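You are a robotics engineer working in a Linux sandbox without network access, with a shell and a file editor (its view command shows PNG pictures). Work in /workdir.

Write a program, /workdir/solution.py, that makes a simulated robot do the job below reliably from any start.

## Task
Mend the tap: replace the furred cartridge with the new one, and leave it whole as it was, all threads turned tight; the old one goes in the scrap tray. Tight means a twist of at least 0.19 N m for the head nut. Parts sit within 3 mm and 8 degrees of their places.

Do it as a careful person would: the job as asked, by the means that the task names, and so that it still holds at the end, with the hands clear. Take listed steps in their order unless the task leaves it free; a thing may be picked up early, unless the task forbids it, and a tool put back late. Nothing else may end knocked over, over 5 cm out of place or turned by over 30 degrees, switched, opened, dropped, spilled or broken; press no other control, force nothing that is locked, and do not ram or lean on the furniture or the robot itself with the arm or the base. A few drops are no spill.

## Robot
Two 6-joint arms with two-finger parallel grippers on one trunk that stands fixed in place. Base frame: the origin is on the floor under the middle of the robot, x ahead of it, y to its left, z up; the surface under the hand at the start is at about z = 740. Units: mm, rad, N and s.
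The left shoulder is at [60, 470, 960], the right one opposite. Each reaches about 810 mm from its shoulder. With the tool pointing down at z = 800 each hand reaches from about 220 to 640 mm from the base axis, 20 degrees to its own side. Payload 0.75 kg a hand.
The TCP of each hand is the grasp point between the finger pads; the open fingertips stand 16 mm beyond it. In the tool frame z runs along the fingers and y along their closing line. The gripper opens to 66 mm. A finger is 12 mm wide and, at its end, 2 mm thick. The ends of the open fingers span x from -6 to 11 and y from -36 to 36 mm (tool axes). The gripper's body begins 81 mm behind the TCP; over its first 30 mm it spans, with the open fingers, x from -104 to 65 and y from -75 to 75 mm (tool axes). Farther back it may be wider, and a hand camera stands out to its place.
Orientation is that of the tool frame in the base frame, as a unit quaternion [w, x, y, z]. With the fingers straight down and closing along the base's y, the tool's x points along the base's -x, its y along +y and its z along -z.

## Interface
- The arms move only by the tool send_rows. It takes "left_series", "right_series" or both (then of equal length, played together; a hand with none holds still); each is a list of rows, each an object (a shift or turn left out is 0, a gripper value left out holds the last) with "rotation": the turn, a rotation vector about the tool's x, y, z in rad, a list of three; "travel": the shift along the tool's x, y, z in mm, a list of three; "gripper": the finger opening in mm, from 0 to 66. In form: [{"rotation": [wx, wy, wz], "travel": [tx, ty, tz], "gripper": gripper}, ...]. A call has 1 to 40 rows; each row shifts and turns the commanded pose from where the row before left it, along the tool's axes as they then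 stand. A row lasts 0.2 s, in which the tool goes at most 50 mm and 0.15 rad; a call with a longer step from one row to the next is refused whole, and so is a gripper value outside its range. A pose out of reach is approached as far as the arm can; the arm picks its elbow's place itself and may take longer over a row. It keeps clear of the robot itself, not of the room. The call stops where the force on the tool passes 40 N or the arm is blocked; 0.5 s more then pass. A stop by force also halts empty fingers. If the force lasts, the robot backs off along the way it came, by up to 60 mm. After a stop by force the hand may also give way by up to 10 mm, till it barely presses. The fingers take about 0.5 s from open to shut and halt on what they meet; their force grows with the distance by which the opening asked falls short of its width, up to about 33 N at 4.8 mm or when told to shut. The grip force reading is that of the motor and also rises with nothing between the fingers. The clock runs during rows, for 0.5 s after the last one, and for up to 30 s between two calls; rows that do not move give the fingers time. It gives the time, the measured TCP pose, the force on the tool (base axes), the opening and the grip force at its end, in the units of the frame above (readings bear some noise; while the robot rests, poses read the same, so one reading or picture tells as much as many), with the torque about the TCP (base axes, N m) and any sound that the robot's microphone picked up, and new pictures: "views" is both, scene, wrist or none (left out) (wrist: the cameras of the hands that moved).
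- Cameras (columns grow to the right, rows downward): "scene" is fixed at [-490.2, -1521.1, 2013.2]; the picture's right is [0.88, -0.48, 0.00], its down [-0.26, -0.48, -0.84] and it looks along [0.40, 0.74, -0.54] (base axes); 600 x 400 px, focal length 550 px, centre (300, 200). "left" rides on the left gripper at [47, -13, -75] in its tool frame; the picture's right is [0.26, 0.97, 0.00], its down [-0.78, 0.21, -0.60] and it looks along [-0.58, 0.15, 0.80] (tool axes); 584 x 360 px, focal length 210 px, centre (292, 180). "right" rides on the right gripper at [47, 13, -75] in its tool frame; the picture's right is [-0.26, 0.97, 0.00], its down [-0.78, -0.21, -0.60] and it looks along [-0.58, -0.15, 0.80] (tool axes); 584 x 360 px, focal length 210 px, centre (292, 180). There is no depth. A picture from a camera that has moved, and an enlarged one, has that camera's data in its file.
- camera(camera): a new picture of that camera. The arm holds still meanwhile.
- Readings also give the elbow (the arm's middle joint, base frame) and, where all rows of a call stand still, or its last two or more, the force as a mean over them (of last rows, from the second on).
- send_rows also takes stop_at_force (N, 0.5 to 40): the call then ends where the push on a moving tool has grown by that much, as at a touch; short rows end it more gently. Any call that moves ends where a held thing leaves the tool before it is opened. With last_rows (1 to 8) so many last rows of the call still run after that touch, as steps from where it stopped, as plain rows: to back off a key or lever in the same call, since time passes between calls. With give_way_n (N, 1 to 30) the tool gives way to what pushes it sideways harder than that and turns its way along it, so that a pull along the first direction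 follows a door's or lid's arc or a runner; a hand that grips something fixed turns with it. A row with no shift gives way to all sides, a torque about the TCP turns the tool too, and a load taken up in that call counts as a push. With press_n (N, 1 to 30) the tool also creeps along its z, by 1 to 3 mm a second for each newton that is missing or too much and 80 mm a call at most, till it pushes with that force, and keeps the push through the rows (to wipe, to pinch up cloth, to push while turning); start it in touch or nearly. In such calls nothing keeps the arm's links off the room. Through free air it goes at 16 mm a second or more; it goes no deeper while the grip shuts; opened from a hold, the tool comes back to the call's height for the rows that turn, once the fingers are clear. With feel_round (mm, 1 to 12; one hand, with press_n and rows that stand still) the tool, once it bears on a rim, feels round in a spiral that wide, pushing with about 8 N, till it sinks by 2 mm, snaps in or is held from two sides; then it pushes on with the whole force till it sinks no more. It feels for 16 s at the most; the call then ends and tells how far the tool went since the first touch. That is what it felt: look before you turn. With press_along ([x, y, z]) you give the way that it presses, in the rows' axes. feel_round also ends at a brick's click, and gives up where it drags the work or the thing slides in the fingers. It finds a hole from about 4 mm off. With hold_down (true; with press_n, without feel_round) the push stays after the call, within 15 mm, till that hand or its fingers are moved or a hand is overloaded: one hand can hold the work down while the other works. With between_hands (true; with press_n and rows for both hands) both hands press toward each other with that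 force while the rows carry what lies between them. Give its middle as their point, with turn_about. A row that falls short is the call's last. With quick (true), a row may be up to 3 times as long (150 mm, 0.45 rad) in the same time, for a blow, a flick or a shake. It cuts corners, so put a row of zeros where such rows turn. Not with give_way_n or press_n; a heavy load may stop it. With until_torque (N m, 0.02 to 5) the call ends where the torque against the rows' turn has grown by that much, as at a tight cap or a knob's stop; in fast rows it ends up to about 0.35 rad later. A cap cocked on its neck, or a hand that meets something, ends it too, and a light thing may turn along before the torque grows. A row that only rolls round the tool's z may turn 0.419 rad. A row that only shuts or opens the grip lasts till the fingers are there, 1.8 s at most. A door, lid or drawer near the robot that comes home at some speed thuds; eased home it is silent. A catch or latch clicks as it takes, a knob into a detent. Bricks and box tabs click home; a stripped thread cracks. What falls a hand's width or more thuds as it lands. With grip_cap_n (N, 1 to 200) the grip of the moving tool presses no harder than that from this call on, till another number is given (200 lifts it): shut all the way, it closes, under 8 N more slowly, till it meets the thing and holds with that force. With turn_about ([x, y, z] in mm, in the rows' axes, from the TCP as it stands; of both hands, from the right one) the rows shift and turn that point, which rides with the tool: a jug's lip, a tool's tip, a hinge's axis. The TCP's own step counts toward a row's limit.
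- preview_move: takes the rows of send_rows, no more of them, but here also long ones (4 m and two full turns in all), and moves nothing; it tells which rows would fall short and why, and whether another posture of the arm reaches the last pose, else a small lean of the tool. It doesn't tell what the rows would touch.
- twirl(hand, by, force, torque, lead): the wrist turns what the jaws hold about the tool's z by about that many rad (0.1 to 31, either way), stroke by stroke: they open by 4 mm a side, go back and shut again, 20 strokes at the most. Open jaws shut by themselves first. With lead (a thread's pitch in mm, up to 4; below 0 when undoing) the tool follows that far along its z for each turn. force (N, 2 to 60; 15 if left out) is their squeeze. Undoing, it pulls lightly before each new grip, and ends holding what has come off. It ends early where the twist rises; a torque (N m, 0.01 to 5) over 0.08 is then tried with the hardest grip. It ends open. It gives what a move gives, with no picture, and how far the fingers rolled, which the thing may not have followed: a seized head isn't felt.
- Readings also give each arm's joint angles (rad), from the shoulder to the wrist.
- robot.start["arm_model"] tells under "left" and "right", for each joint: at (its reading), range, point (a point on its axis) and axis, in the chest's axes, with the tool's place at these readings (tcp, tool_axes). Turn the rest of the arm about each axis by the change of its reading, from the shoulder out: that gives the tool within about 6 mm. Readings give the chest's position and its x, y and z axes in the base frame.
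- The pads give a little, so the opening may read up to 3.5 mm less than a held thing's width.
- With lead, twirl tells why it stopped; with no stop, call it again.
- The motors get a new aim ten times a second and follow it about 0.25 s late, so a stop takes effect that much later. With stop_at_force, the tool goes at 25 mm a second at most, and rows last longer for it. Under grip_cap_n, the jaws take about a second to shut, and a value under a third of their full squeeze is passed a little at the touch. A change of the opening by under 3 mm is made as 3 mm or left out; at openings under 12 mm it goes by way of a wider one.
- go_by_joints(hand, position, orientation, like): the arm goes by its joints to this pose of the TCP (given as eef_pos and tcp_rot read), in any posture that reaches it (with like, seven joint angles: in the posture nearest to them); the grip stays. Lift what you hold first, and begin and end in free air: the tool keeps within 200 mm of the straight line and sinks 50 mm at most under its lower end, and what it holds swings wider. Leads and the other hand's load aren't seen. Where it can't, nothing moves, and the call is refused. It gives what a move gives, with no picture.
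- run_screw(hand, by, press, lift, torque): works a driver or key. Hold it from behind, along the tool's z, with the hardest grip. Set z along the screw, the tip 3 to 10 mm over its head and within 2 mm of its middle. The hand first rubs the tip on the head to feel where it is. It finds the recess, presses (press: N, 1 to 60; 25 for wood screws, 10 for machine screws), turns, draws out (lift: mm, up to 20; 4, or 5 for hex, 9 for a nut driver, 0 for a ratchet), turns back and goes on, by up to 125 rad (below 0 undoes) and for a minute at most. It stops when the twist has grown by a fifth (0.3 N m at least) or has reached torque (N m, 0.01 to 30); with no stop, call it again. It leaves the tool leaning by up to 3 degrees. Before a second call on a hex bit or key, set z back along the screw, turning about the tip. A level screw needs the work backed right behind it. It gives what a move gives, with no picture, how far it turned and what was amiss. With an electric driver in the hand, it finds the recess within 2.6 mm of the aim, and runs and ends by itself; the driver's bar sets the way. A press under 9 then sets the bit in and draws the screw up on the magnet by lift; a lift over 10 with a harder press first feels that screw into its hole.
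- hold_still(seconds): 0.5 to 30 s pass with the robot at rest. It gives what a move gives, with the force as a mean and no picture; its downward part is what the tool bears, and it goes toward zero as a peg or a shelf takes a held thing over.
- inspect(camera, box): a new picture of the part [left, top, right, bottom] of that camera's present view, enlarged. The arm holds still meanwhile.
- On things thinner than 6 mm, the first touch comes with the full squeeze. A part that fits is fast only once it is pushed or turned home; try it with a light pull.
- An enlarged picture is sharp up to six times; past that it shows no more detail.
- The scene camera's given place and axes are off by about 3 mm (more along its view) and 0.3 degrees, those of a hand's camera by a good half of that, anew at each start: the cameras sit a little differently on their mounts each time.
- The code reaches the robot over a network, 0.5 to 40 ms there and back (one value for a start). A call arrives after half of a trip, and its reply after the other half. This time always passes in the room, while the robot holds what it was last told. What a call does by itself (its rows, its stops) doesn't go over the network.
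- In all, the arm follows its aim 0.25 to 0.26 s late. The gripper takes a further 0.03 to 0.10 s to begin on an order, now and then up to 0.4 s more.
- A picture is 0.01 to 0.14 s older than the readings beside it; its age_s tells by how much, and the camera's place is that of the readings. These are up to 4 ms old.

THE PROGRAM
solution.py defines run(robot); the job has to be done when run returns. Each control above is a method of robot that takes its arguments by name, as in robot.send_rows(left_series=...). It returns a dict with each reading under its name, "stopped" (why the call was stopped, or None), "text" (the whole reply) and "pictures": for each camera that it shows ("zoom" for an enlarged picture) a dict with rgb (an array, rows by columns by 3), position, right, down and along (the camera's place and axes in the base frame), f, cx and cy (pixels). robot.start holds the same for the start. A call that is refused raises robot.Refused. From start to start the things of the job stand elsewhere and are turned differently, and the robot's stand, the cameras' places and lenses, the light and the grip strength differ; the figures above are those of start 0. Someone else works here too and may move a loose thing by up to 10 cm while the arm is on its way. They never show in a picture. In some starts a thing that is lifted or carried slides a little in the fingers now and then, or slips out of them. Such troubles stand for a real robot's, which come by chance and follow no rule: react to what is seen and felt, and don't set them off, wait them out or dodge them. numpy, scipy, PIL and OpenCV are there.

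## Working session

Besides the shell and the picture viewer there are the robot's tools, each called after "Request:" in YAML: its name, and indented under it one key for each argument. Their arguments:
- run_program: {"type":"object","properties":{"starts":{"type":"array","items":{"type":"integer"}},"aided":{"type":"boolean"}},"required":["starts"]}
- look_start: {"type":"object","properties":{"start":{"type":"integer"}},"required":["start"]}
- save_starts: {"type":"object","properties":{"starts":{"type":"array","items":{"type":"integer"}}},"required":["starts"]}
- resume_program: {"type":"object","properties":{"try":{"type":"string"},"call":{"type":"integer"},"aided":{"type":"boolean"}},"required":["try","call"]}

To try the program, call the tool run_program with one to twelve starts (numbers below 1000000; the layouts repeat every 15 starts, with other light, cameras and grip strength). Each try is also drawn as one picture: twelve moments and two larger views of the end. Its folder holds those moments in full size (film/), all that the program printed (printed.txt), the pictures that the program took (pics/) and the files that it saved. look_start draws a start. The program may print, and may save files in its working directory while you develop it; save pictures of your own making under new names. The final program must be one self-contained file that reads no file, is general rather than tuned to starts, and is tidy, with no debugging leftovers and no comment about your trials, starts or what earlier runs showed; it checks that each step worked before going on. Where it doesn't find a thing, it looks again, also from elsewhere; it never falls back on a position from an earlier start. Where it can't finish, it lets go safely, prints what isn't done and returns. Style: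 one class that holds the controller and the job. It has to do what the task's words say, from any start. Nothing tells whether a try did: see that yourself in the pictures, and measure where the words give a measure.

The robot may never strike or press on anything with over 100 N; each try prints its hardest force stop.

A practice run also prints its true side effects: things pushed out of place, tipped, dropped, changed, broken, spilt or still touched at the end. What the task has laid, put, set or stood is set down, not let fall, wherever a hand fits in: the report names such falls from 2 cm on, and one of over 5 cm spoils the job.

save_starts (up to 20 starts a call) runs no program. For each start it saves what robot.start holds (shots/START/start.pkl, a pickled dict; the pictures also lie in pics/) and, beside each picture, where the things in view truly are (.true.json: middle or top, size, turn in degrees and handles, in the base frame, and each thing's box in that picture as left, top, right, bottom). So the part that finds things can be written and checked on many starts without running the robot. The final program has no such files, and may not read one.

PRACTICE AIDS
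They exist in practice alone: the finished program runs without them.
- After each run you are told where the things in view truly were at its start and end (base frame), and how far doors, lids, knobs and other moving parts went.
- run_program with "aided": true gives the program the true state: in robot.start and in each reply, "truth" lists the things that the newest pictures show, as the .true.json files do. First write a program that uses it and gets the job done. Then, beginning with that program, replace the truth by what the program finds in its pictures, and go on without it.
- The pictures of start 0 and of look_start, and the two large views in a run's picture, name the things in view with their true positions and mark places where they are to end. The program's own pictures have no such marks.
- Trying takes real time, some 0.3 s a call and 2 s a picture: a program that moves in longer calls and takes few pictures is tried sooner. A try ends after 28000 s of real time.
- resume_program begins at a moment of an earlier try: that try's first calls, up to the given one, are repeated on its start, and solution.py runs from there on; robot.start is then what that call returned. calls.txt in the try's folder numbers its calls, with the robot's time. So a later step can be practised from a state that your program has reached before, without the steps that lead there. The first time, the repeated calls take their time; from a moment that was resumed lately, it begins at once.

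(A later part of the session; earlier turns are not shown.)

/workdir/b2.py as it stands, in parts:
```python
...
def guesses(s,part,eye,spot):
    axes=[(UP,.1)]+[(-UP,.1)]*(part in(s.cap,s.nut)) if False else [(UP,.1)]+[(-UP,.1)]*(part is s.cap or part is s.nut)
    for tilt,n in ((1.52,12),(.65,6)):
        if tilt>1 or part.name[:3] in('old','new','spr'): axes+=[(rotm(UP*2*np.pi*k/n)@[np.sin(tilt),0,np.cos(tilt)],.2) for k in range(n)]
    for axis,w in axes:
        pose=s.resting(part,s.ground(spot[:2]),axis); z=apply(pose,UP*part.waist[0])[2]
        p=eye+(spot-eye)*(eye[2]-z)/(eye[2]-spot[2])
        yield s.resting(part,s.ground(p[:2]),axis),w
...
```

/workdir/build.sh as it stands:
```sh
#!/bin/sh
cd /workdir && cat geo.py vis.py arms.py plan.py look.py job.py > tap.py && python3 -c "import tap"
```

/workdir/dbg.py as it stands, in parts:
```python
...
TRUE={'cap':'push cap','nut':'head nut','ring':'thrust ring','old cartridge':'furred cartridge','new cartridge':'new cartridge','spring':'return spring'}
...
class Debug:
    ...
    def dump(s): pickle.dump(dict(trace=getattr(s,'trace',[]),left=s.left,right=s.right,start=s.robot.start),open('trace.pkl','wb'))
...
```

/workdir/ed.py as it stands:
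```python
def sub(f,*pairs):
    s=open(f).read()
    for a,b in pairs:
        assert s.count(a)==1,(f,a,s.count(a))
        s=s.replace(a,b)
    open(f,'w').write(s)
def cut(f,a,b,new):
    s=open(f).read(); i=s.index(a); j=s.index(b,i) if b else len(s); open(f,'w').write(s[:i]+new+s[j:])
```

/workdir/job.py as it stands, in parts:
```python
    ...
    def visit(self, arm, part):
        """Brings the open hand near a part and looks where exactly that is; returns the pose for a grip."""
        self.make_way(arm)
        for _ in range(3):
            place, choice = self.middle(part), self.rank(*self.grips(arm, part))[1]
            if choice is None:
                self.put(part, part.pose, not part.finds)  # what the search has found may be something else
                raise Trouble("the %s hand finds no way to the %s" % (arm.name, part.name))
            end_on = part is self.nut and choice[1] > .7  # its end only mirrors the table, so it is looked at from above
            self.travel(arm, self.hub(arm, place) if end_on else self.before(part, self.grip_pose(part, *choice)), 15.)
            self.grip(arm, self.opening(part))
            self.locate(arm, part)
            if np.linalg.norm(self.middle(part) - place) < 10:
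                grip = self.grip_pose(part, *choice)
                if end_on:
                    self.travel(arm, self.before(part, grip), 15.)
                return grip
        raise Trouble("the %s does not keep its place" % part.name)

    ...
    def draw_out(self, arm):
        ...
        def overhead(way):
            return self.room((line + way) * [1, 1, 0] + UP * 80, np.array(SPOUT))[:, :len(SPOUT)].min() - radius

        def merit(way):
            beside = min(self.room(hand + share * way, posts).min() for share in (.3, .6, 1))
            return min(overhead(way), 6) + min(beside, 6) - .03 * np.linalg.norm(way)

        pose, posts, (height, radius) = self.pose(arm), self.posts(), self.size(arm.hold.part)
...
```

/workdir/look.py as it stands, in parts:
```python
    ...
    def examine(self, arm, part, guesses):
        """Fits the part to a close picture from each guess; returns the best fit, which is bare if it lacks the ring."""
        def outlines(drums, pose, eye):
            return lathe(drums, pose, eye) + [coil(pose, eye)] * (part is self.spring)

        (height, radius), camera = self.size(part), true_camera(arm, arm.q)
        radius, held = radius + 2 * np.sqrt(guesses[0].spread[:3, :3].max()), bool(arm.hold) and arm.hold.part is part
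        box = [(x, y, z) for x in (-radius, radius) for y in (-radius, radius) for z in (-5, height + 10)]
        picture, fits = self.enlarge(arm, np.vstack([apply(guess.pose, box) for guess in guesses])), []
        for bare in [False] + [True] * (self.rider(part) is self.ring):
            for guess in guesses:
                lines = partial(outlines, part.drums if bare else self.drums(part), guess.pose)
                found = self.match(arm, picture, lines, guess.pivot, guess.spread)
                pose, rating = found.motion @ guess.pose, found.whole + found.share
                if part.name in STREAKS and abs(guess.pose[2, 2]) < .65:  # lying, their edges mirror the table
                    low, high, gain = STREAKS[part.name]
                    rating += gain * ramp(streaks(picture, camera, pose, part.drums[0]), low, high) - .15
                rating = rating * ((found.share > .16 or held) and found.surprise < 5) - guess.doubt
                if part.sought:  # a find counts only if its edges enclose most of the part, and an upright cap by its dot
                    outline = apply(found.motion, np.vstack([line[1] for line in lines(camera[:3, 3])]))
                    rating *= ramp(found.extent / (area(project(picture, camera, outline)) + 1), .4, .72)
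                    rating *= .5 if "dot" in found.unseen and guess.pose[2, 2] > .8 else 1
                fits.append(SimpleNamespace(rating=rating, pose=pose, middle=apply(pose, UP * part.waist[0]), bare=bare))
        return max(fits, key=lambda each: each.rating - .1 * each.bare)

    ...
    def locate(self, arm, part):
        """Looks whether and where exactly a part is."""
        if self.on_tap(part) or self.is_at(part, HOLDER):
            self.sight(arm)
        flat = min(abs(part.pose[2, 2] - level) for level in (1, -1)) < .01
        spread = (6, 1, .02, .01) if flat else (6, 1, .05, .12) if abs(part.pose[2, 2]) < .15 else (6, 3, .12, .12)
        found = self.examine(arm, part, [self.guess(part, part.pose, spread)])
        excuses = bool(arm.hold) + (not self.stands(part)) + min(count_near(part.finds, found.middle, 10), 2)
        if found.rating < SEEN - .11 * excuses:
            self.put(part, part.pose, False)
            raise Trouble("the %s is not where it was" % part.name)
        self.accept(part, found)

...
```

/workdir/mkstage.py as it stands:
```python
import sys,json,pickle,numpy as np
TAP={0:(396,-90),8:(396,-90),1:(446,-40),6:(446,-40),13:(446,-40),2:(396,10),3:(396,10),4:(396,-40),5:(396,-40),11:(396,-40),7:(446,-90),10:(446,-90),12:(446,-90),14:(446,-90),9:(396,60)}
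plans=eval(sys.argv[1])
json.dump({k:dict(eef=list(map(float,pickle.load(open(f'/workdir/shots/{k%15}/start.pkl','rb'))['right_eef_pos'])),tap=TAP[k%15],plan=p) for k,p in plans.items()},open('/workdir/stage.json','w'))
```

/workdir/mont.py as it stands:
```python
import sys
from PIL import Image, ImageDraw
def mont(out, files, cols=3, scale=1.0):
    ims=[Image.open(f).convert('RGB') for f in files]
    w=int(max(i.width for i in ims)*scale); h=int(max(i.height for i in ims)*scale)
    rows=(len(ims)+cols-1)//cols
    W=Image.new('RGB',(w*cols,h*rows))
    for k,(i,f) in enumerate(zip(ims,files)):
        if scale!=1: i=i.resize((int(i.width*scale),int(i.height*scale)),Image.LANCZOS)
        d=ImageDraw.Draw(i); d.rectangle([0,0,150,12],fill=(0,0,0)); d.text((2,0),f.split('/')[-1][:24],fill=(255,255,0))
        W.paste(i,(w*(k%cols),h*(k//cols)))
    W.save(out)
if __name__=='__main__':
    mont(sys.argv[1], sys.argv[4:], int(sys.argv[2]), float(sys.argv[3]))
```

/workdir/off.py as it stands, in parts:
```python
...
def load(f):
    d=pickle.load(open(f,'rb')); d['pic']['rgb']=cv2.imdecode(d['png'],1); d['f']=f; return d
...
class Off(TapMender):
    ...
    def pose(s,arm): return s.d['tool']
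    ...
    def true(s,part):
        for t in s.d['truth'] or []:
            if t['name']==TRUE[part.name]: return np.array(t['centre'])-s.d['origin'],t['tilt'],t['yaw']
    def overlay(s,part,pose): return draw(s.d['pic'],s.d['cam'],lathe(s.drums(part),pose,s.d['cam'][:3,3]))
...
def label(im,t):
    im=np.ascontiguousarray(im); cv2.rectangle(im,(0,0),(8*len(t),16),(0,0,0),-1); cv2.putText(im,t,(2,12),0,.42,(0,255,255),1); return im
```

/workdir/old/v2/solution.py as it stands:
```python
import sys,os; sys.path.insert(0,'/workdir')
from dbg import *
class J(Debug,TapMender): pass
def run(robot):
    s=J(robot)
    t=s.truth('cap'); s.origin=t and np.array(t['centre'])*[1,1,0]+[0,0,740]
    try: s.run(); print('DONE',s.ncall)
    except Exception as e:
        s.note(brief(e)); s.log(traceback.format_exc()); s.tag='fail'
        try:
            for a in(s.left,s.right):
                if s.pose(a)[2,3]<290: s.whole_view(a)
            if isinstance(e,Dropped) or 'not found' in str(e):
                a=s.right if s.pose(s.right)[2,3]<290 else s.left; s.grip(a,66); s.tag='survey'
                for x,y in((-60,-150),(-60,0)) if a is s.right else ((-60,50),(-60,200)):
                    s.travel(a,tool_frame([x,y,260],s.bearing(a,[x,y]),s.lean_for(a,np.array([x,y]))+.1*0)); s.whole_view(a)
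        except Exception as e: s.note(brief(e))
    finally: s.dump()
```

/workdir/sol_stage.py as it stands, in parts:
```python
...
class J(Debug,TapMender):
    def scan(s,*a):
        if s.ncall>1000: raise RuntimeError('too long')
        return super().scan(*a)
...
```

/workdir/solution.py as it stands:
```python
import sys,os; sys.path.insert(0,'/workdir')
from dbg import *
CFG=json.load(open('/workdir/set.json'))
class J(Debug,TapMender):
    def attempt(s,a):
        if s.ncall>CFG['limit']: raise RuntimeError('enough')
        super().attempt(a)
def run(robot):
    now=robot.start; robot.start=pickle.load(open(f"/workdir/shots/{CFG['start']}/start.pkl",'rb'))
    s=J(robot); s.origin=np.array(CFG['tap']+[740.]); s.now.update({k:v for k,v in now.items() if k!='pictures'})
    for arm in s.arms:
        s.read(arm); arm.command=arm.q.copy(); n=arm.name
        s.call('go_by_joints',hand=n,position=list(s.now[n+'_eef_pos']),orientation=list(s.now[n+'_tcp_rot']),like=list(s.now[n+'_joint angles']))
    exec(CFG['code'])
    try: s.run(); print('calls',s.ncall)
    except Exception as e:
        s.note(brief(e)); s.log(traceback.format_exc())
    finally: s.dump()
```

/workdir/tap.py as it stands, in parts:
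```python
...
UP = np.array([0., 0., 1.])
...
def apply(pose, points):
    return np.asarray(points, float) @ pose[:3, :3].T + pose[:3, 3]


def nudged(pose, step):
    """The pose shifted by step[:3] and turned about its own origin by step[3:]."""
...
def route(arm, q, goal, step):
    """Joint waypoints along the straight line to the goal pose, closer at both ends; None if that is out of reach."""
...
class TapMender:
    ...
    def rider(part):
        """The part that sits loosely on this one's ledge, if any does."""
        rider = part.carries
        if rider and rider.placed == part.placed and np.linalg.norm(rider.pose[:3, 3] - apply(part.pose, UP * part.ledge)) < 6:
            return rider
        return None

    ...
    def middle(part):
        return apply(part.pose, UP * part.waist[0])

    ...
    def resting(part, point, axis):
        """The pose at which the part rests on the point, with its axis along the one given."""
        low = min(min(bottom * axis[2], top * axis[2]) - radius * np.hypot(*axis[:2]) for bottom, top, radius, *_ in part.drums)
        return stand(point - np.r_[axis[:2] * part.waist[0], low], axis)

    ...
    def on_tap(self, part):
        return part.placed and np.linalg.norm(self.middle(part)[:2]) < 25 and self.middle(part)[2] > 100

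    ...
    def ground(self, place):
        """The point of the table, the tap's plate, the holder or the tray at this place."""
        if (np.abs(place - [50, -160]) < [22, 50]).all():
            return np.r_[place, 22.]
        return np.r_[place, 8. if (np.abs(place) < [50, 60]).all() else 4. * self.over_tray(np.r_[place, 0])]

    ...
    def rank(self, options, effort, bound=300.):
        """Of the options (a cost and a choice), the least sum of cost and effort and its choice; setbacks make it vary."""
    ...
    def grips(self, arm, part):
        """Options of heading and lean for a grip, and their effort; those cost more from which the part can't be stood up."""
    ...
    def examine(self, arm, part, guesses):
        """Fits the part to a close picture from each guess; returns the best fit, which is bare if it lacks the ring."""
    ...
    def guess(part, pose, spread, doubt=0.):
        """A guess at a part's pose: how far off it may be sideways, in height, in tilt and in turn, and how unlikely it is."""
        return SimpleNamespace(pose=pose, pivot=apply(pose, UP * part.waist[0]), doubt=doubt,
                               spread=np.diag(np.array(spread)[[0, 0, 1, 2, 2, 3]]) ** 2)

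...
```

```bash
cd /workdir; sed -n '/#60 /,$p' runs/055_start305/log.txt | grep -v "sight" | cut -c1-230; ls runs/055_start305/dbg | tr '\n' ' '
```

```text
#60 find_nut r=0.37 step=[-23.4  13.2  -0.9] [-2.  0. 30.] at [  5. -41.  29.] ax [ 0. 10. -0.]
#60       w=0.35 sh=0.22 su=4.5 guess [ 31.3 -54.7  25.5] gap=65.9  true [-106.   -3.   21.] tilt 90
#60 !! FOUND nut [-106.    6.   22.] [-7.  7.  0.] (array([-106.,   -3.,   21.]), 90)
#60 ==== put_on nut t=800
#64 !! at_nut r=0.60 step=[ 1.5 -9.4 -0.9] [1. 1. 7.] at [-102.   -6.   21.] ax [-7.  7.  0.]
#64       w=0.40 sh=0.27 su=2.1 guess [-103.9    3.1   21.6] gap=65.9  true [-106.   -3.   21.] tilt 90
#71 t=831 close nut r p=[-103.5   -4.4   26.4] Fz=0.8 Tz=-0.03 gap=42.5 q=[1.27, 0.94, 1.19, -0.5, 1.36, 2.37]
#71 Trouble: the right arm cannot reach that far in put_on>fetch>take>draw_out>move
#71 ==== recover  t=831
#74 t=833 let go nut r p=[-103.5   -4.2   26.4] Fz=0.4 Tz=0.07 gap=42.5 q=[1.27, 0.94, 1.19, -0.5, 1.36, 2.37]
#77 ==== put_on nut t=837
#80 at_nut r=0.72 step=[-0.9  0.2  0.8] [2. 2. 2.] at [-103.   -5.   22.] ax [-7.  7.  1.]
#80       w=0.32 sh=0.29 su=1.4 guess [-102.1   -5.7   20.8] gap=63.0  true [-106.   -2.   21.] tilt 90
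#83 t=844 close nut r p=[-103.3   -5.    28. ] Fz=0.6 Tz=0.0 gap=43.2 q=[1.27, 0.94, 1.18, -0.5, 1.38, 2.37]
#83 Trouble: the right arm cannot reach that far in put_on>fetch>take>draw_out>move
#83 ==== recover  t=844
#86 t=847 let go nut r p=[-103.3   -4.7   28.2] Fz=-0.1 Tz=-0.01 gap=43.2 q=[1.27, 0.94, 1.18, -0.5, 1.38, 2.37]
#89 ==== put_on nut t=850
#92 at_nut r=0.89 step=[ 1.9  0.3 -0.9] [1. 1. 2.] at [-101.   -5.   21.] ax [-7.  7.  1.]
#92       w=0.35 sh=0.21 su=1.2 guess [-102.9   -5.1   21.7] gap=63.4  true [-106.   -2.   21.] tilt 90
#100 t=862 close nut r p=[-98.3   0.9  29.8] Fz=-0.8 Tz=0.22 gap=43.2 q=[1.18, 0.8, 1.35, -0.29, 1.1, 2.22]
#103 held_nut r=0.86 step=[7.1 0.6 2.5] [-0. -8. -0.] at [-101.   68.   93.] ax [-7.  7. -0.]
#103       w=0.43 sh=0.27 su=3.1 guess [-100.    66.1   99.2] gap=42.8  true [-103.   70.   97.] tilt 90
#107 held_nut r=1.05 step=[-1.5 -0.9 -0.1] [ 0. -7.  0.] at [ -70. -232.   57.] ax [  1. -10.  -1.]
#107       w=0.38 sh=0.27 su=2.0 guess [ -70.2 -232.1   62.7] gap=42.8  true [ -69. -237.   62.] tilt 92
#116 lower 7(-3,-2|3) 5(-1,-1|2) 2(-1,-1|3) -2(-1,-0|2) -4(-2,-1|2) -5(-2,0|8) -> -5.0
#116 t=898 let go nut r p=[ -72.  -231.8   28.7] Fz=7.9 Tz=-0.04 gap=42.8 q=[0.58, 0.35, 2.24, 0.25, 0.49, -1.21]
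#123 !! at_nut r=1.15 step=[  4.  -14.3  -0.7] [0. 0. 4.] at [ -68. -249.   21.] ax [  1. -10.  -0.]
#123       w=0.45 sh=0.25 su=2.6 guess [ -71.6 -234.9   21.5] gap=62.6  true [ -67. -244.   21.] tilt 90
#126 at_nut r=1.29 step=[ 0.2 -0.2 -0.5] [-0. -0. -0.] at [ -67. -249.   20.] ax [  1. -10.   0.]
#126       w=0.57 sh=0.27 su=0.5 guess [ -67.5 -249.2   20.8] gap=62.6  true [ -67. -244.   21.] tilt 90
#132 at_nut r=1.27 step=[-0.4 -0.1 -0.3] [-0. -0. -0.] at [ -68. -249.   20.] ax [  1. -10.   0.]
#132       w=0.55 sh=0.26 su=0.4 guess [ -67.4 -249.4   20.3] gap=62.6  true [ -67. -244.   21.] tilt 90
#142 t=938 close nut r p=[ -67.  -252.6   26.5] Fz=-0.2 Tz=-0.02 gap=43.2 q=[0.1, 0.54, 2.32, 1.3, 0.88, -2.71]
#144 held_nut r=1.09 step=[-7.2 -1.2  3.2] [ 1. -1.  0.] at [ -61. -280.   56.] ax [  1. -10.  -0.]
#144       w=0.48 sh=0.26 su=2.0 guess [ -60.9 -287.5   53.2] gap=43.2  true [ -63. -281.   54.] tilt 90
#148 held_nut r=1.31 step=[ 5.9  1.2 -2.2] [0. 2. 0.] at [ -72. -237.   59.] ax [-1. -1. 10.]
#148       w=0.64 sh=0.67 su=2.6 guess [ -72.1 -237.5   60.9] gap=43.2  true [ -72. -236.   55.] tilt 172
#148 !! slide nut -8
#152 lower 8(1,2|2) 7(1,2|9) 6(2,2|12) -> 6.4
#152 t=956 let go nut r p=[ -66.  -228.    31.7] Fz=12.1 Tz=0.0 gap=43.2 q=[0.76, 0.68, 1.72, -0.2, 1.31, -0.19]
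#160 !! at_nut r=0.66 step=[ 3.1  2.7 -0.6] [-0. -0.  0.] at [ -65. -230.   17.] ax [-0.  0. 10.]
#160       w=0.38 sh=0.27 su=1.0 guess [ -68.5 -233.1   17.5] gap=63.4 
#160 Trouble: the nut is not where it was in put_on>fetch>set_aside>set_down>visit>locate
#160 ==== recover  t=968
#165 ==== search nut t=976
#171 find_nut r=0.77 step=[-2.6 -3.4 -0.5] [ 11. -45.  -7.] at [ -66. -226.   27.] ax [-1. -2. 10.]
#171       w=0.50 sh=0.52 su=3.4 guess [ -62.  -219.7   17.5] gap=65.9 
#172 find_nut r=0.07 step=[ 6.  -3.9 -0. ] [  3.   6. -16.] at [ 123. -234.   28.] ax [-8.  3. -5.]
#172       w=0.41 sh=0.19 su=2.1 guess [ 124.7 -227.    17.5] gap=65.9 
#173 find_nut r=0.37 step=[20.6 -2.7  0. ] [-5. -0.  0.] at [ 142. -350.   22.] ax [  0. -10.   1.]
#173       w=0.37 sh=0.19 su=3.1 guess [ 124.7 -347.4   17.5] gap=65.9 
#174 find_nut r=0.28 step=[-11.3  14.3   0.2] [ 0. 10. -0.] at [ 20. -46.  28.] ax [-9.  0. -5.]
#174       w=0.31 sh=0.22 su=3.2 guess [ 37.1 -52.1  25.5] gap=65.9 
#179 find_nut r=1.02 step=[-0.9 -7.1  5.4] [1. 1. 0.] at [ -67. -232.   31.] ax [ -0.   0. -10.]
#179       w=0.61 sh=0.52 su=3.8 guess [ -67.2 -222.2   17.5] gap=65.9 
#180 find_nut r=0.24 step=[11.6 10.6 -1. ] [-1.  1. 12.] at [ 138. -214.   20.] ax [-3. -9.  0.]
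#180       w=0.23 sh=0.21 su=2.5 guess [ 128.2 -222.9   17.5] gap=65.9 
#180 !! FOUND nut [ -67. -232.   27.] [ -0.   0. -10.] None
#180 ==== put_on nut t=1008
#184 at_nut r=1.16 step=[-0.2  2.7 -3.6] [-1. -0.  0.] at [ -68. -230.   27.] ax [ -0.   0. -10.]
#184       w=0.64 sh=0.52 su=3.7 guess [ -67.3 -232.3   30.7] gap=65.9 
#191 t=1040 close nut r p=[ -64.4 -223.8   29.4] Fz=0.1 Tz=-0.02 gap=43.2 q=[0.77, 0.69, 1.7, -0.2, 1.31, -0.2]
#193 held_nut r=1.14 step=[-0.1  0.2  1.7] [-0. -0. -0.] at [ -56. -205.   66.] ax [  0.   0. -10.]
#193       w=0.68 sh=0.46 su=0.6 guess [ -55.2 -203.2   66.4] gap=43.2  true [ -56. -205.   62.] tilt 180
#197 held_nut r=0.90 step=[-4.8 -0.5  2.2] [ 0. -7.  0.] at [ -67. -231.   60.] ax [-0. 10. -0.]
#197       w=0.39 sh=0.27 su=2.4 guess [ -66.9 -236.7   59.7] gap=43.2  true [ -69. -233.   57.] tilt 98
#203 lower 8(3,-1|3) 6(4,-0|7) 6(4,0|12) -> 5.7
#203 t=1059 let go nut r p=[ -66.  -242.6   33. ] Fz=12.0 Tz=0.01 gap=42.8 q=[0.14, 0.51, 2.37, 1.42, 0.85, -2.73]
#211 !! at_nut r=0.86 step=[ -3.9 -10.4  -1.5] [ 1. -0. -5.] at [ -70. -245.   20.] ax [ 0. 10.  0.]
#211       w=0.35 sh=0.24 su=2.5 guess [ -66.  -234.8   21.5] gap=63.0  true [ -70. -241.   21.] tilt 90
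#214 at_nut r=1.23 step=[-0.9 -2.9 -2.4] [-6. -1.  4.] at [ -71. -248.   18.] ax [-0. 10. -1.]
#214       w=0.51 sh=0.27 su=3.2 guess [ -69.9 -245.2   20. ] gap=63.0  true [ -70. -241.   21.] tilt 90
#217 at_nut r=1.28 step=[ 0.5  0.2 -0.5] [-5. -0.  0.] at [ -70. -248.   17.] ax [-0. 10. -1.]
#217       w=0.53 sh=0.29 su=1.7 guess [ -70.8 -248.1   17.7] gap=63.0  true [ -70. -241.   21.] tilt 90
#231 lower 2(-1,-1|3) -0(-1,-1|3) -1(3,3|3) -2(3,3|4) -3(3,4|7) -3(3,4|13) -> -2.7
#237 t=1094 close nut r p=[ -70.7 -242.3   17.5] Fz=0.5 Tz=0.06 gap=40.7 q=[0.86, 0.63, 1.9, -0.43, 1.12, -0.4]
#239 held_nut r=1.54 step=[-1.1  0.2 -2.6] [-0.  1.  0.] at [ -72. -213.   65.] ax [-0. 10. -0.]
#239       w=0.70 sh=0.39 su=1.1 guess [ -72.2 -215.7   60.2] gap=40.7  true [ -72. -209.   66.] tilt 90
#243 held_nut r=0.74 step=[ 0.3 -0.1 -0.1] [ 0.  1. -0.] at [ -69. -236.   55.] ax [-0.  2. 10.]
#243       w=0.74 sh=0.00 su=0.4 guess [ -69.3 -232.1   52.2] gap=40.7  true [ -71. -238.   60.] tilt 8
#251 lower 6(0,0|3) 4(0,0|4) 2(-0,0|4) -2(-1,0|4) -2(1,1|7) -4(2,1|11) -> -4.4
#251 t=1115 let go nut r p=[ -68.4 -232.    19. ] Fz=10.7 Tz=0.04 gap=40.7 q=[0.17, 0.56, 2.35, 1.49, 0.84, -2.79]
#259 at_nut r=1.35 step=[-1.8 -3.7  0.2] [-1. -0.  0.] at [ -70. -238.   18.] ax [-0.  0. 10.]
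#259       w=0.57 sh=0.78 su=0.9 guess [ -68.3 -233.8   17.5] gap=63.7  true [ -70. -238.   21.] tilt 0
#262 at_nut r=1.40 step=[ 0.2 -0.1 -0.3] [-0.  0. -0.] at [ -70. -238.   17.] ax [-0.  0. 10.]
#262       w=0.64 sh=0.76 su=0.4 guess [ -70.1 -237.5   17.7] gap=63.7  true [ -70. -238.   21.] tilt 0
#265 t=1134 close nut r p=[ -68.9 -236.7   24.8] Fz=-0.1 Tz=0.01 gap=41.8 q=[0.63, 0.38, 2.19, 0.02, 0.57, 0.06]
#267 held_nut r=1.14 step=[-0.3  0.1  1. ] [ 0.  0. -0.] at [ -68. -235.   98.] ax [ 0. -0. 10.]
#267       w=0.66 sh=0.48 su=0.5 guess [ -70.  -236.7  100.2] gap=41.8  true [ -69. -236.  102.] tilt 0
#268 STOP stopped in row 5 (right hand): the held thing left the tool; the commanded pose is now the
#268 Trouble: the nut slipped out of the fingers in put_on>seat>bring>travel>move>follow>send
#268 !! RuntimeError: enough in run
#268 Traceback (most recent call last):
  File "solution.py", line 15, in run
    try: s.run(); print('calls',s.ncall)
         ~~~~~^^
  File "/workdir/tap.py", line 1726, in run
    self.attempt(action)
    ~~~~~~~~~~~~^^^^^^^^
  File "solution.py", line 6, in attempt
    if s.ncall>CFG['limit']: raise RuntimeError('enough')
                             ^^^^^^^^^^^^^^^^^^^^^^^^^^^^
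RuntimeError: enough

0006_sight.jpg 0008_sight.jpg 0010_sight.jpg 0012_sight.jpg 0014_sight.jpg 0016_sight.jpg 0018_sight.jpg 0021_tray.jpg 0024_sight.jpg 0026_sight.jpg 0028_sight.jpg 0030_sight.jpg 0032_sight.jpg 0034_sight.jpg 0036_sight.jpg 0039_sight.jpg 0040_pic.jpg 0041_find_nut.jpg 0042_find_nut.jpg 0045_sight.jpg 0046_pic.jpg 0047_find_nut.jpg 0048_find_nut.jpg 0051_sight.jpg 0052_pic.jpg 0053_find_nut.jpg 0054_find_nut.jpg 0057_sight.jpg 0058_pic.jpg 0059_find_nut.jpg 0060_find_nut.jpg 0064_at_nut.jpg 0080_at_nut.jpg 0092_at_nut.jpg 0103_held_nut.jpg 0107_held_nut.jpg 0123_at_nut.jpg 0126_at_nut.jpg 0132_at_nut.jpg 0144_held_nut.jpg 0148_held_nut.jpg 0160_at_nut.jpg 0169_sight.jpg 0170_pic.jpg 0171_find_nut.jpg 0172_find_nut.jpg 0173_find_nut.jpg 0174_find_nut.jpg 0177_sight.jpg 0178_pic.jpg 0179_find_nut.jpg 0180_find_nut.jpg 0184_at_nut.jpg 0193_held_nut.jpg 0197_held_nut.jpg 0211_at_nut.jpg 0214_at_nut.jpg 0217_at_nut.jpg 0239_held_nut.jpg 0243_held_nut.jpg 0259_at_nut.jpg 0262_at_nut.jpg 0267_held_nut.jpg 
```

```bash
cd /workdir; python3 - <<'E'
from ed import *
sub('job.py',('''            return min(overhead(way), 6) + min(beside, 6) - .03 * np.linalg.norm(way)
''','''            out_of_reach = route(arm, arm.q, nudged(pose, way), 20.) is None
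            return min(overhead(way), 6) + min(beside, 6) - .03 * np.linalg.norm(way) - 100 * out_of_reach
'''))
E
./build.sh; cd runs/055_start305/dbg; python3 ../../../mont.py /tmp/m.png 3 0.7 0060_find_nut.jpg 0059_find_nut.jpg 0064_at_nut.jpg 0103_held_nut.jpg 0126_at_nut.jpg 0144_held_nut.jpg 0148_held_nut.jpg 0160_at_nut.jpg 0217_at_nut.jpg; cat ../../../b17.py; cat ../../../off.py
```

```text
from off import *
from multiprocessing import Pool
def job(f):
    d=load(f); s=Off(d); p=s.part[f[-7:-4]]; t=s.true(p); p.sought=0
    for q in s.parts: q.finds=[]
    R=[]
    for seed in (0,1):
        s.chance=np.random.default_rng(seed)
        spread=(6, 1, .05, .12) if abs(p.pose[2, 2]) < .15 else (6, 3, .12, .12)
        r=s.examine(s.arm,p,[s.guess(p,p.pose,spread)]); h=max(x[1] for x in p.drums)/2
        R.append((r.rating,np.linalg.norm(apply(r.pose,UP*h)-t[0])))
    view=unit(d['cam'][:3,3]-s.middle(p))@p.pose[:3,2]
    return f,R,np.linalg.norm(apply(p.pose,UP*h)-t[0]),view,label(s.overlay(p,r.pose),f'{f[5:-4].replace("/shots/"," ")} {R[1][0]:.2f} {R[1][1]:.0f}')
if __name__=='__main__':
    F=[]
    for f in sorted(glob.glob('runs/*/shots/*at_nut.pkl')+glob.glob('runs/*/shots/*at_cap.pkl')):
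        if f[5:8]<'029': continue
        d=pickle.load(open(f,'rb')); name={'nut':'nut','cap':'cap'}[f[-7:-4]]
        t=[t for t in d['truth'] or [] if t['name']==TRUE[name]]
        if t and 70<t[0]['tilt']<110 and abs(d['parts'][name][0][2,2])<.3: F.append(f)
    R=Pool(2).map(job,F)
    for r in R: print(r[0][5:-4].replace('/shots/',' '),'prior err %.0f view %.2f'%r[2:4],' '.join('r=%.2f e=%.0f'%x for x in r[1]))
    ims=[r[4] for r in R if min(x[0] for x in r[1])<.7 or max(x[1] for x in r[1])>6]
    if ims: montage(ims[:9],3)
# offline stand-in: a TapMender whose arm sees a saved shot
import glob,pickle,sys,time,re,numpy as np,cv2,tap
from tap import *
from dbg import draw,TRUE
cv2.setNumThreads(1)
np.set_printoptions(precision=1,suppress=True,linewidth=200)
START=pickle.load(open('/workdir/shots/0/start.pkl','rb'))
def load(f):
    d=pickle.load(open(f,'rb')); d['pic']['rgb']=cv2.imdecode(d['png'],1); d['f']=f; return d
tap.true_camera=lambda arm,q,x=None: arm.cam
class Off(TapMender):
    def __init__(s,d):
        super().__init__(SimpleNamespace(start=START)); s.d=d; s.arm=a=getattr(s,d['arm']); a.cam=d['cam']; a.gap=d['gap']
        for q in s.parts: q.pose,q.placed=d["parts"][q.name][:2]
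        s.tray=d['tray'] if np.ndim(d['tray'])==2 else None; s.part={q.name[:3]:q for q in s.parts}
        if d['origin'] is not None:
            for b in s.arms: b.x[15:17]=b.points[1,:2]-d['origin'][:2]
    def pose(s,arm): return s.d['tool']
    def enlarge(s,*a,**k): return s.d['pic']
    def whole_view(s,*a): return s.d['pic']
    def true(s,part):
        for t in s.d['truth'] or []:
            if t['name']==TRUE[part.name]: return np.array(t['centre'])-s.d['origin'],t['tilt'],t['yaw']
    def overlay(s,part,pose): return draw(s.d['pic'],s.d['cam'],lathe(s.drums(part),pose,s.d['cam'][:3,3]))
def montage(ims,cols,out='/tmp/a.png',scale=1.):
    h=max(i.shape[0] for i in ims); w=max(i.shape[1] for i in ims); rows=-(-len(ims)//cols); M=np.zeros((rows*h,cols*w,3),np.uint8)
    for k,i in enumerate(ims): M[k//cols*h:k//cols*h+i.shape[0],k%cols*w:k%cols*w+i.shape[1]]=i
    cv2.imwrite(out,cv2.resize(M,None,fx=scale,fy=scale,interpolation=cv2.INTER_AREA))
def label(im,t):
    im=np.ascontiguousarray(im); cv2.rectangle(im,(0,0),(8*len(t),16),(0,0,0),-1); cv2.putText(im,t,(2,12),0,.42,(0,255,255),1); return im
```

View /tmp/m.png

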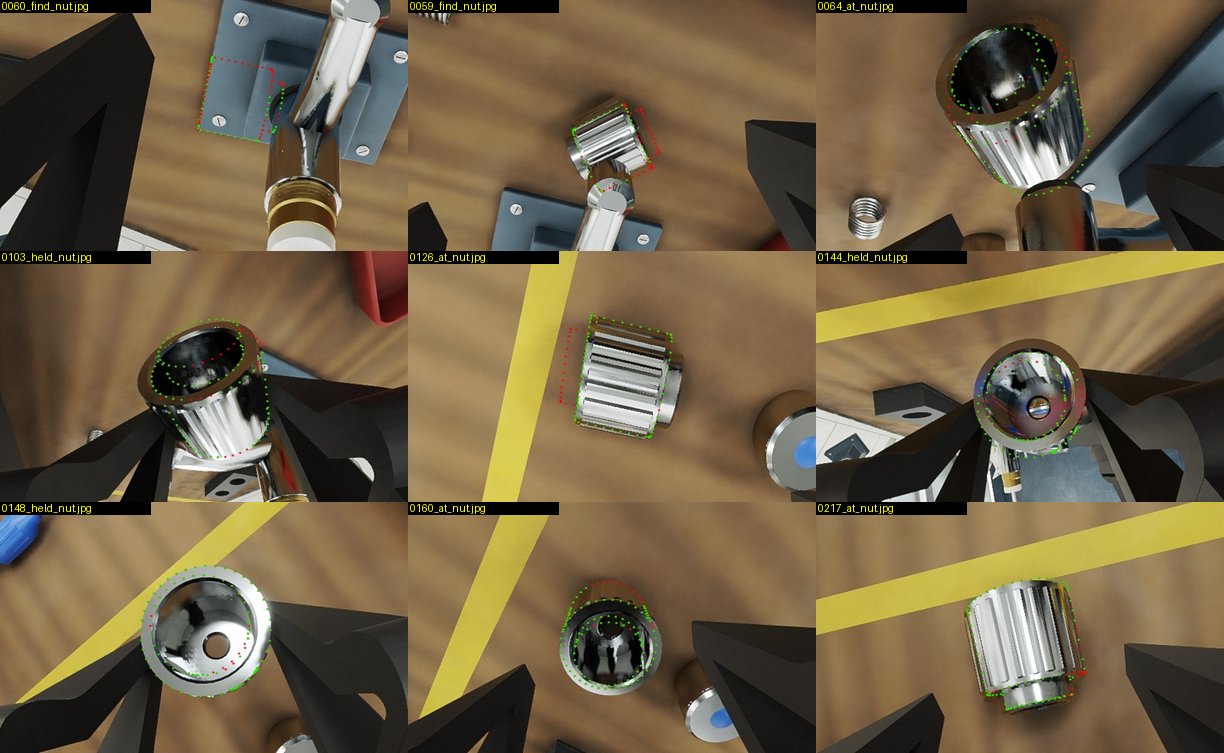

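```bash
cd /workdir; cat > b20.py <<'E'
from off import *
from multiprocessing import Pool
def job(f):
    d=load(f); s=Off(d); p=s.part[f[-7:-4]]; t=s.true(p); p.sought=0
    for q in s.parts: q.finds=[]
    flat = min(abs(p.pose[2, 2] - level) for level in (1, -1)) < .01
    spread = (6, 1, .02, .01) if flat else (6, 1, .05, .12) if abs(p.pose[2, 2]) < .15 else (6, 3, .12, .12)
    R=[s.examine(s.arm,p,[s.guess(p,pose,spread)]) for pose in (p.pose,s.resting(p,s.ground(s.middle(p)[:2]),-p.pose[:3,2]))]
    ims=[label(s.overlay(p,r.pose),f'{f[5:-4].replace("/shots/"," ")} {r.rating:.2f}') for r in R]
    return f,[r.rating for r in R],p.pose[2,2],t[1],ims
if __name__=='__main__':
    F=[];n=0
    for f in sorted(glob.glob('runs/*/shots/*at_nut.pkl')+glob.glob('runs/*/shots/*at_cap.pkl')):
        if f[5:8]<'029': continue
        d=pickle.load(open(f,'rb')); name=f[-7:-4]; pose,_,rider=d['parts'][name]
        t=[t for t in d['truth'] or [] if t['name']==TRUE[name]]
        if not t or rider or pose[2,3]>80: continue
        if t[0]['tilt']<10 and pose[2,2]>.9 and name=='cap':
            n+=1
            if n%6: continue
        F.append(f)
    R=Pool(2).map(job,F); pickle.dump(R,open('/tmp/b20.pkl','wb'))
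    for name in('nut','cap'):
        for kind in (0,1):
            print(name,'lying' if kind else 'flat',' '.join(f"{k}:{r[1][0]:.2f}/{r[1][1]:.2f}"+('' if kind else f"({r[2]:.0f},{r[3]})") for k,r in enumerate(R) if r[0][-7:-4]==name and (abs(r[2])<.9)==kind))
E
time python3 b20.py
```

```text
nut flat 0:1.08/0.51(1,0) 1:0.00/0.00(1,0) 2:1.26/0.48(1,0) 13:1.10/0.50(1,0) 14:1.23/0.55(1,0) 38:1.23/0.37(1,0) 39:1.26/0.43(1,0) 48:1.13/0.82(-1,180) 52:1.11/0.52(1,0) 53:1.10/0.51(1,0) 79:1.23/0.41(1,0) 80:1.20/0.45(1,0) 100:1.32/0.33(1,0) 101:1.35/0.42(1,0)
nut lying 9:0.00/-0.00 10:1.25/0.48 11:1.18/0.29 12:1.31/0.00 34:0.00/0.23 37:1.05/0.33 45:0.92/0.54 46:0.82/1.08 47:0.81/1.11 49:0.96/0.96 50:0.76/0.82 51:1.07/0.35 63:1.17/1.04 64:0.32/0.27 65:0.40/0.27 66:0.30/0.37 67:1.19/0.80 68:1.20/0.00 69:1.28/0.70 70:0.00/0.56 71:0.00/0.52 72:1.10/0.00 73:0.00/0.23 78:1.25/0.95 91:0.50/1.04 92:0.69/1.20 93:0.85/1.22 94:1.06/1.25 95:1.30/1.21 96:1.25/1.29 97:0.58/0.97 98:1.21/0.92 99:1.28/0.95
cap flat 8:1.76/0.80(1,0) 15:1.74/0.78(1,0) 16:1.77/0.77(1,16) 17:1.51/0.45(1,0) 26:1.02/1.11(1,180) 27:1.09/1.18(1,180) 28:1.12/1.24(1,180) 29:1.07/1.15(1,180) 30:1.13/1.19(1,180) 31:1.16/1.26(1,180) 32:1.18/1.26(1,180) 33:1.14/1.20(1,180) 35:1.57/0.67(1,0) 36:1.83/0.85(1,0) 40:0.00/0.00(1,89) 44:1.57/0.67(1,0) 54:1.65/0.58(1,0) 55:1.53/0.64(1,0) 56:1.58/0.70(1,0) 57:1.86/0.95(1,0) 58:1.75/0.85(1,0) 59:1.42/0.64(1,0) 60:1.59/0.69(1,0) 61:1.68/0.79(1,0) 62:1.79/0.85(1,0) 74:1.81/0.85(1,0) 75:1.62/0.59(1,0) 76:1.56/0.64(1,0) 77:1.57/0.65(1,0) 81:1.60/0.69(1,0) 82:1.57/0.71(1,0) 83:1.87/0.86(1,0) 84:1.63/0.74(1,0) 85:1.64/0.70(1,0) 86:1.61/0.76(1,0) 87:0.00/0.00(1,0) 88:1.54/0.47(1,0) 89:1.80/0.90(1,0) 90:1.56/0.61(1,0)
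cap lying 3:1.21/0.83 4:1.26/0.84 5:1.26/1.02 6:1.25/0.67 7:1.21/0.69 18:0.23/0.00 19:0.00/0.00 20:0.00/0.00 21:0.00/0.00 22:0.00/0.00 23:1.44/0.00 24:0.94/0.94 25:0.94/0.90 41:1.21/0.82 42:1.46/0.85 43:1.50/0.88
real	0m18.926s
user	0m33.772s
sys	0m1.127s
```

```bash
cd /workdir; python3 - <<'E'
from ed import *
sub('look.py',('''                if part.sought:  # a find counts only if its edges enclose most of the part, and an upright cap by its dot
''','''                if part.sought:  # a find counts only if its edges enclose most of the part
'''),('''                    rating *= .5 if "dot" in found.unseen and guess.pose[2, 2] > .8 else 1
''','''                if "dot" in found.unseen and guess.pose[2, 2] > .8 and not held:  # only the dot tells that the cap is upright
                    rating /= 2
'''),('''        found = self.examine(arm, part, [self.guess(part, part.pose, spread)])
''','''        guesses = [self.guess(part, part.pose, spread)]
        if part.name in ("cap", "nut") and not self.on_tap(part) and not self.rider(part):  # their ends are easily mixed up
            guesses.append(self.guess(part, self.resting(part, self.ground(self.middle(part)[:2]), -part.pose[:3, 2]), spread, .06))
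        found = self.examine(arm, part, guesses)
'''))
sub('job.py',('''            place, choice = self.middle(part), self.rank(*self.grips(arm, part))[1]
''','''            place, axis, choice = self.middle(part), part.pose[:3, 2], self.rank(*self.grips(arm, part))[1]
'''),('''            if np.linalg.norm(self.middle(part) - place) < 10:
''','''            if np.linalg.norm(self.middle(part) - place) < 10 and part.pose[:3, 2] @ axis > 0:
'''))
E
./build.sh; cat > b21.py <<'E'
from off import *
from multiprocessing import Pool
class O(Off):
    def sight(s,*a): return True
    def examine(s,*a): s.r=super().examine(*a); return s.r
def job(f):
    d=load(f); s=O(d); p=s.part[f[-7:-4]]; t=s.true(p); p.sought=0; z=p.pose[2,2]; tap_=s.on_tap(p)
    for q in s.parts: q.finds=[]
    try: s.locate(s.arm,p); ok=True
    except Trouble: ok=False
    e=np.linalg.norm(apply(s.r.pose,UP*max(x[1] for x in p.drums)/2)-t[0])
    return f,s.r.rating,z,s.r.pose[2,2],t[1],e,ok,tap_,label(s.overlay(p,s.r.pose),f'{f[5:-4].replace("/shots/"," ")} {s.r.rating:.2f}')
if __name__=='__main__':
    F=[]
    for f in sorted(glob.glob('runs/*/shots/*at_cap.pkl')):
        if f[5:8]<'029': continue
        d=pickle.load(open(f,'rb')); name=f[-7:-4]
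        if [t for t in d['truth'] or [] if t['name']==TRUE[name]]: F.append(f)
    R=Pool(2).map(job,F); print(len(R))
    for on in (0,1): print(np.percentile([r[1] for r in R if r[7]==on and r[4]<10 and r[5]<6],[0,2,10,50])*100)
    odd=[r for r in R if r[2]>.9 and (r[1]<1.2 or r[3]<.9)]
    for r in odd: print(r[0][5:-4].replace('/shots/',' '),'r=%.2f z=%.1f->%.1f tilt %d e=%.0f'%r[1:6],r[6])
E
time python3 b21.py
```

```text
368
[141.6 149.7 153.6 163.8]
[119.9 132.7 142.5 163.5]
029_start1 0058_at_cap r=0.00 z=1.0->1.0 tilt 0 e=207 False
029_start9 0057_at_cap r=0.00 z=1.0->1.0 tilt 0 e=65 False
032_start3 0552_at_cap r=0.00 z=1.0->1.0 tilt 0 e=73 False
033_start6 0996_at_cap r=1.05 z=1.0->-1.0 tilt 180 e=1 True
033_start6 1140_at_cap r=1.12 z=1.0->-1.0 tilt 180 e=1 True
033_start6 1143_at_cap r=1.18 z=1.0->-1.0 tilt 180 e=1 True
033_start6 1335_at_cap r=1.09 z=1.0->-1.0 tilt 180 e=1 True
033_start6 1338_at_cap r=1.13 z=1.0->-1.0 tilt 180 e=2 True
033_start6 1702_at_cap r=1.20 z=1.0->-1.0 tilt 180 e=1 True
033_start6 1705_at_cap r=1.20 z=1.0->-1.0 tilt 180 e=1 True
033_start6 1855_at_cap r=1.14 z=1.0->-1.0 tilt 180 e=1 True
035_start8 0986_at_cap r=0.00 z=1.0->1.0 tilt 89 e=6 False
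042_start129 0038_at_cap r=1.20 z=1.0->1.0 tilt 0 e=1 True
042_start130 0458_at_cap r=0.00 z=1.0->1.0 tilt 0 e=99 False
048_start209 0063_at_cap r=0.00 z=1.0->1.0 tilt 0 e=38 False
048_start210 0460_at_cap r=0.00 z=1.0->1.0 tilt 0 e=84 False
real	0m51.012s
user	1m36.940s
sys	0m2.931s
```

```bash
cd /workdir; rm -rf runs/*/pics; sed -i 's/s.ncall>1000/s.ncall>1300/' sol_stage.py; python3 mkstage.py "{216:{'nut1':130},217:{'nut1':160},218:{'nut1':110},219:{'nut1':200},220:{'nut2':250},221:{'nut1':140},222:{'nut2':330},223:{'cap1':130},224:{'new1':300},225:{'nut1':120},226:{'rin1':160},227:{'old1':180}}"; cp sol_stage.py solution.py
```

```text
(no output)
```

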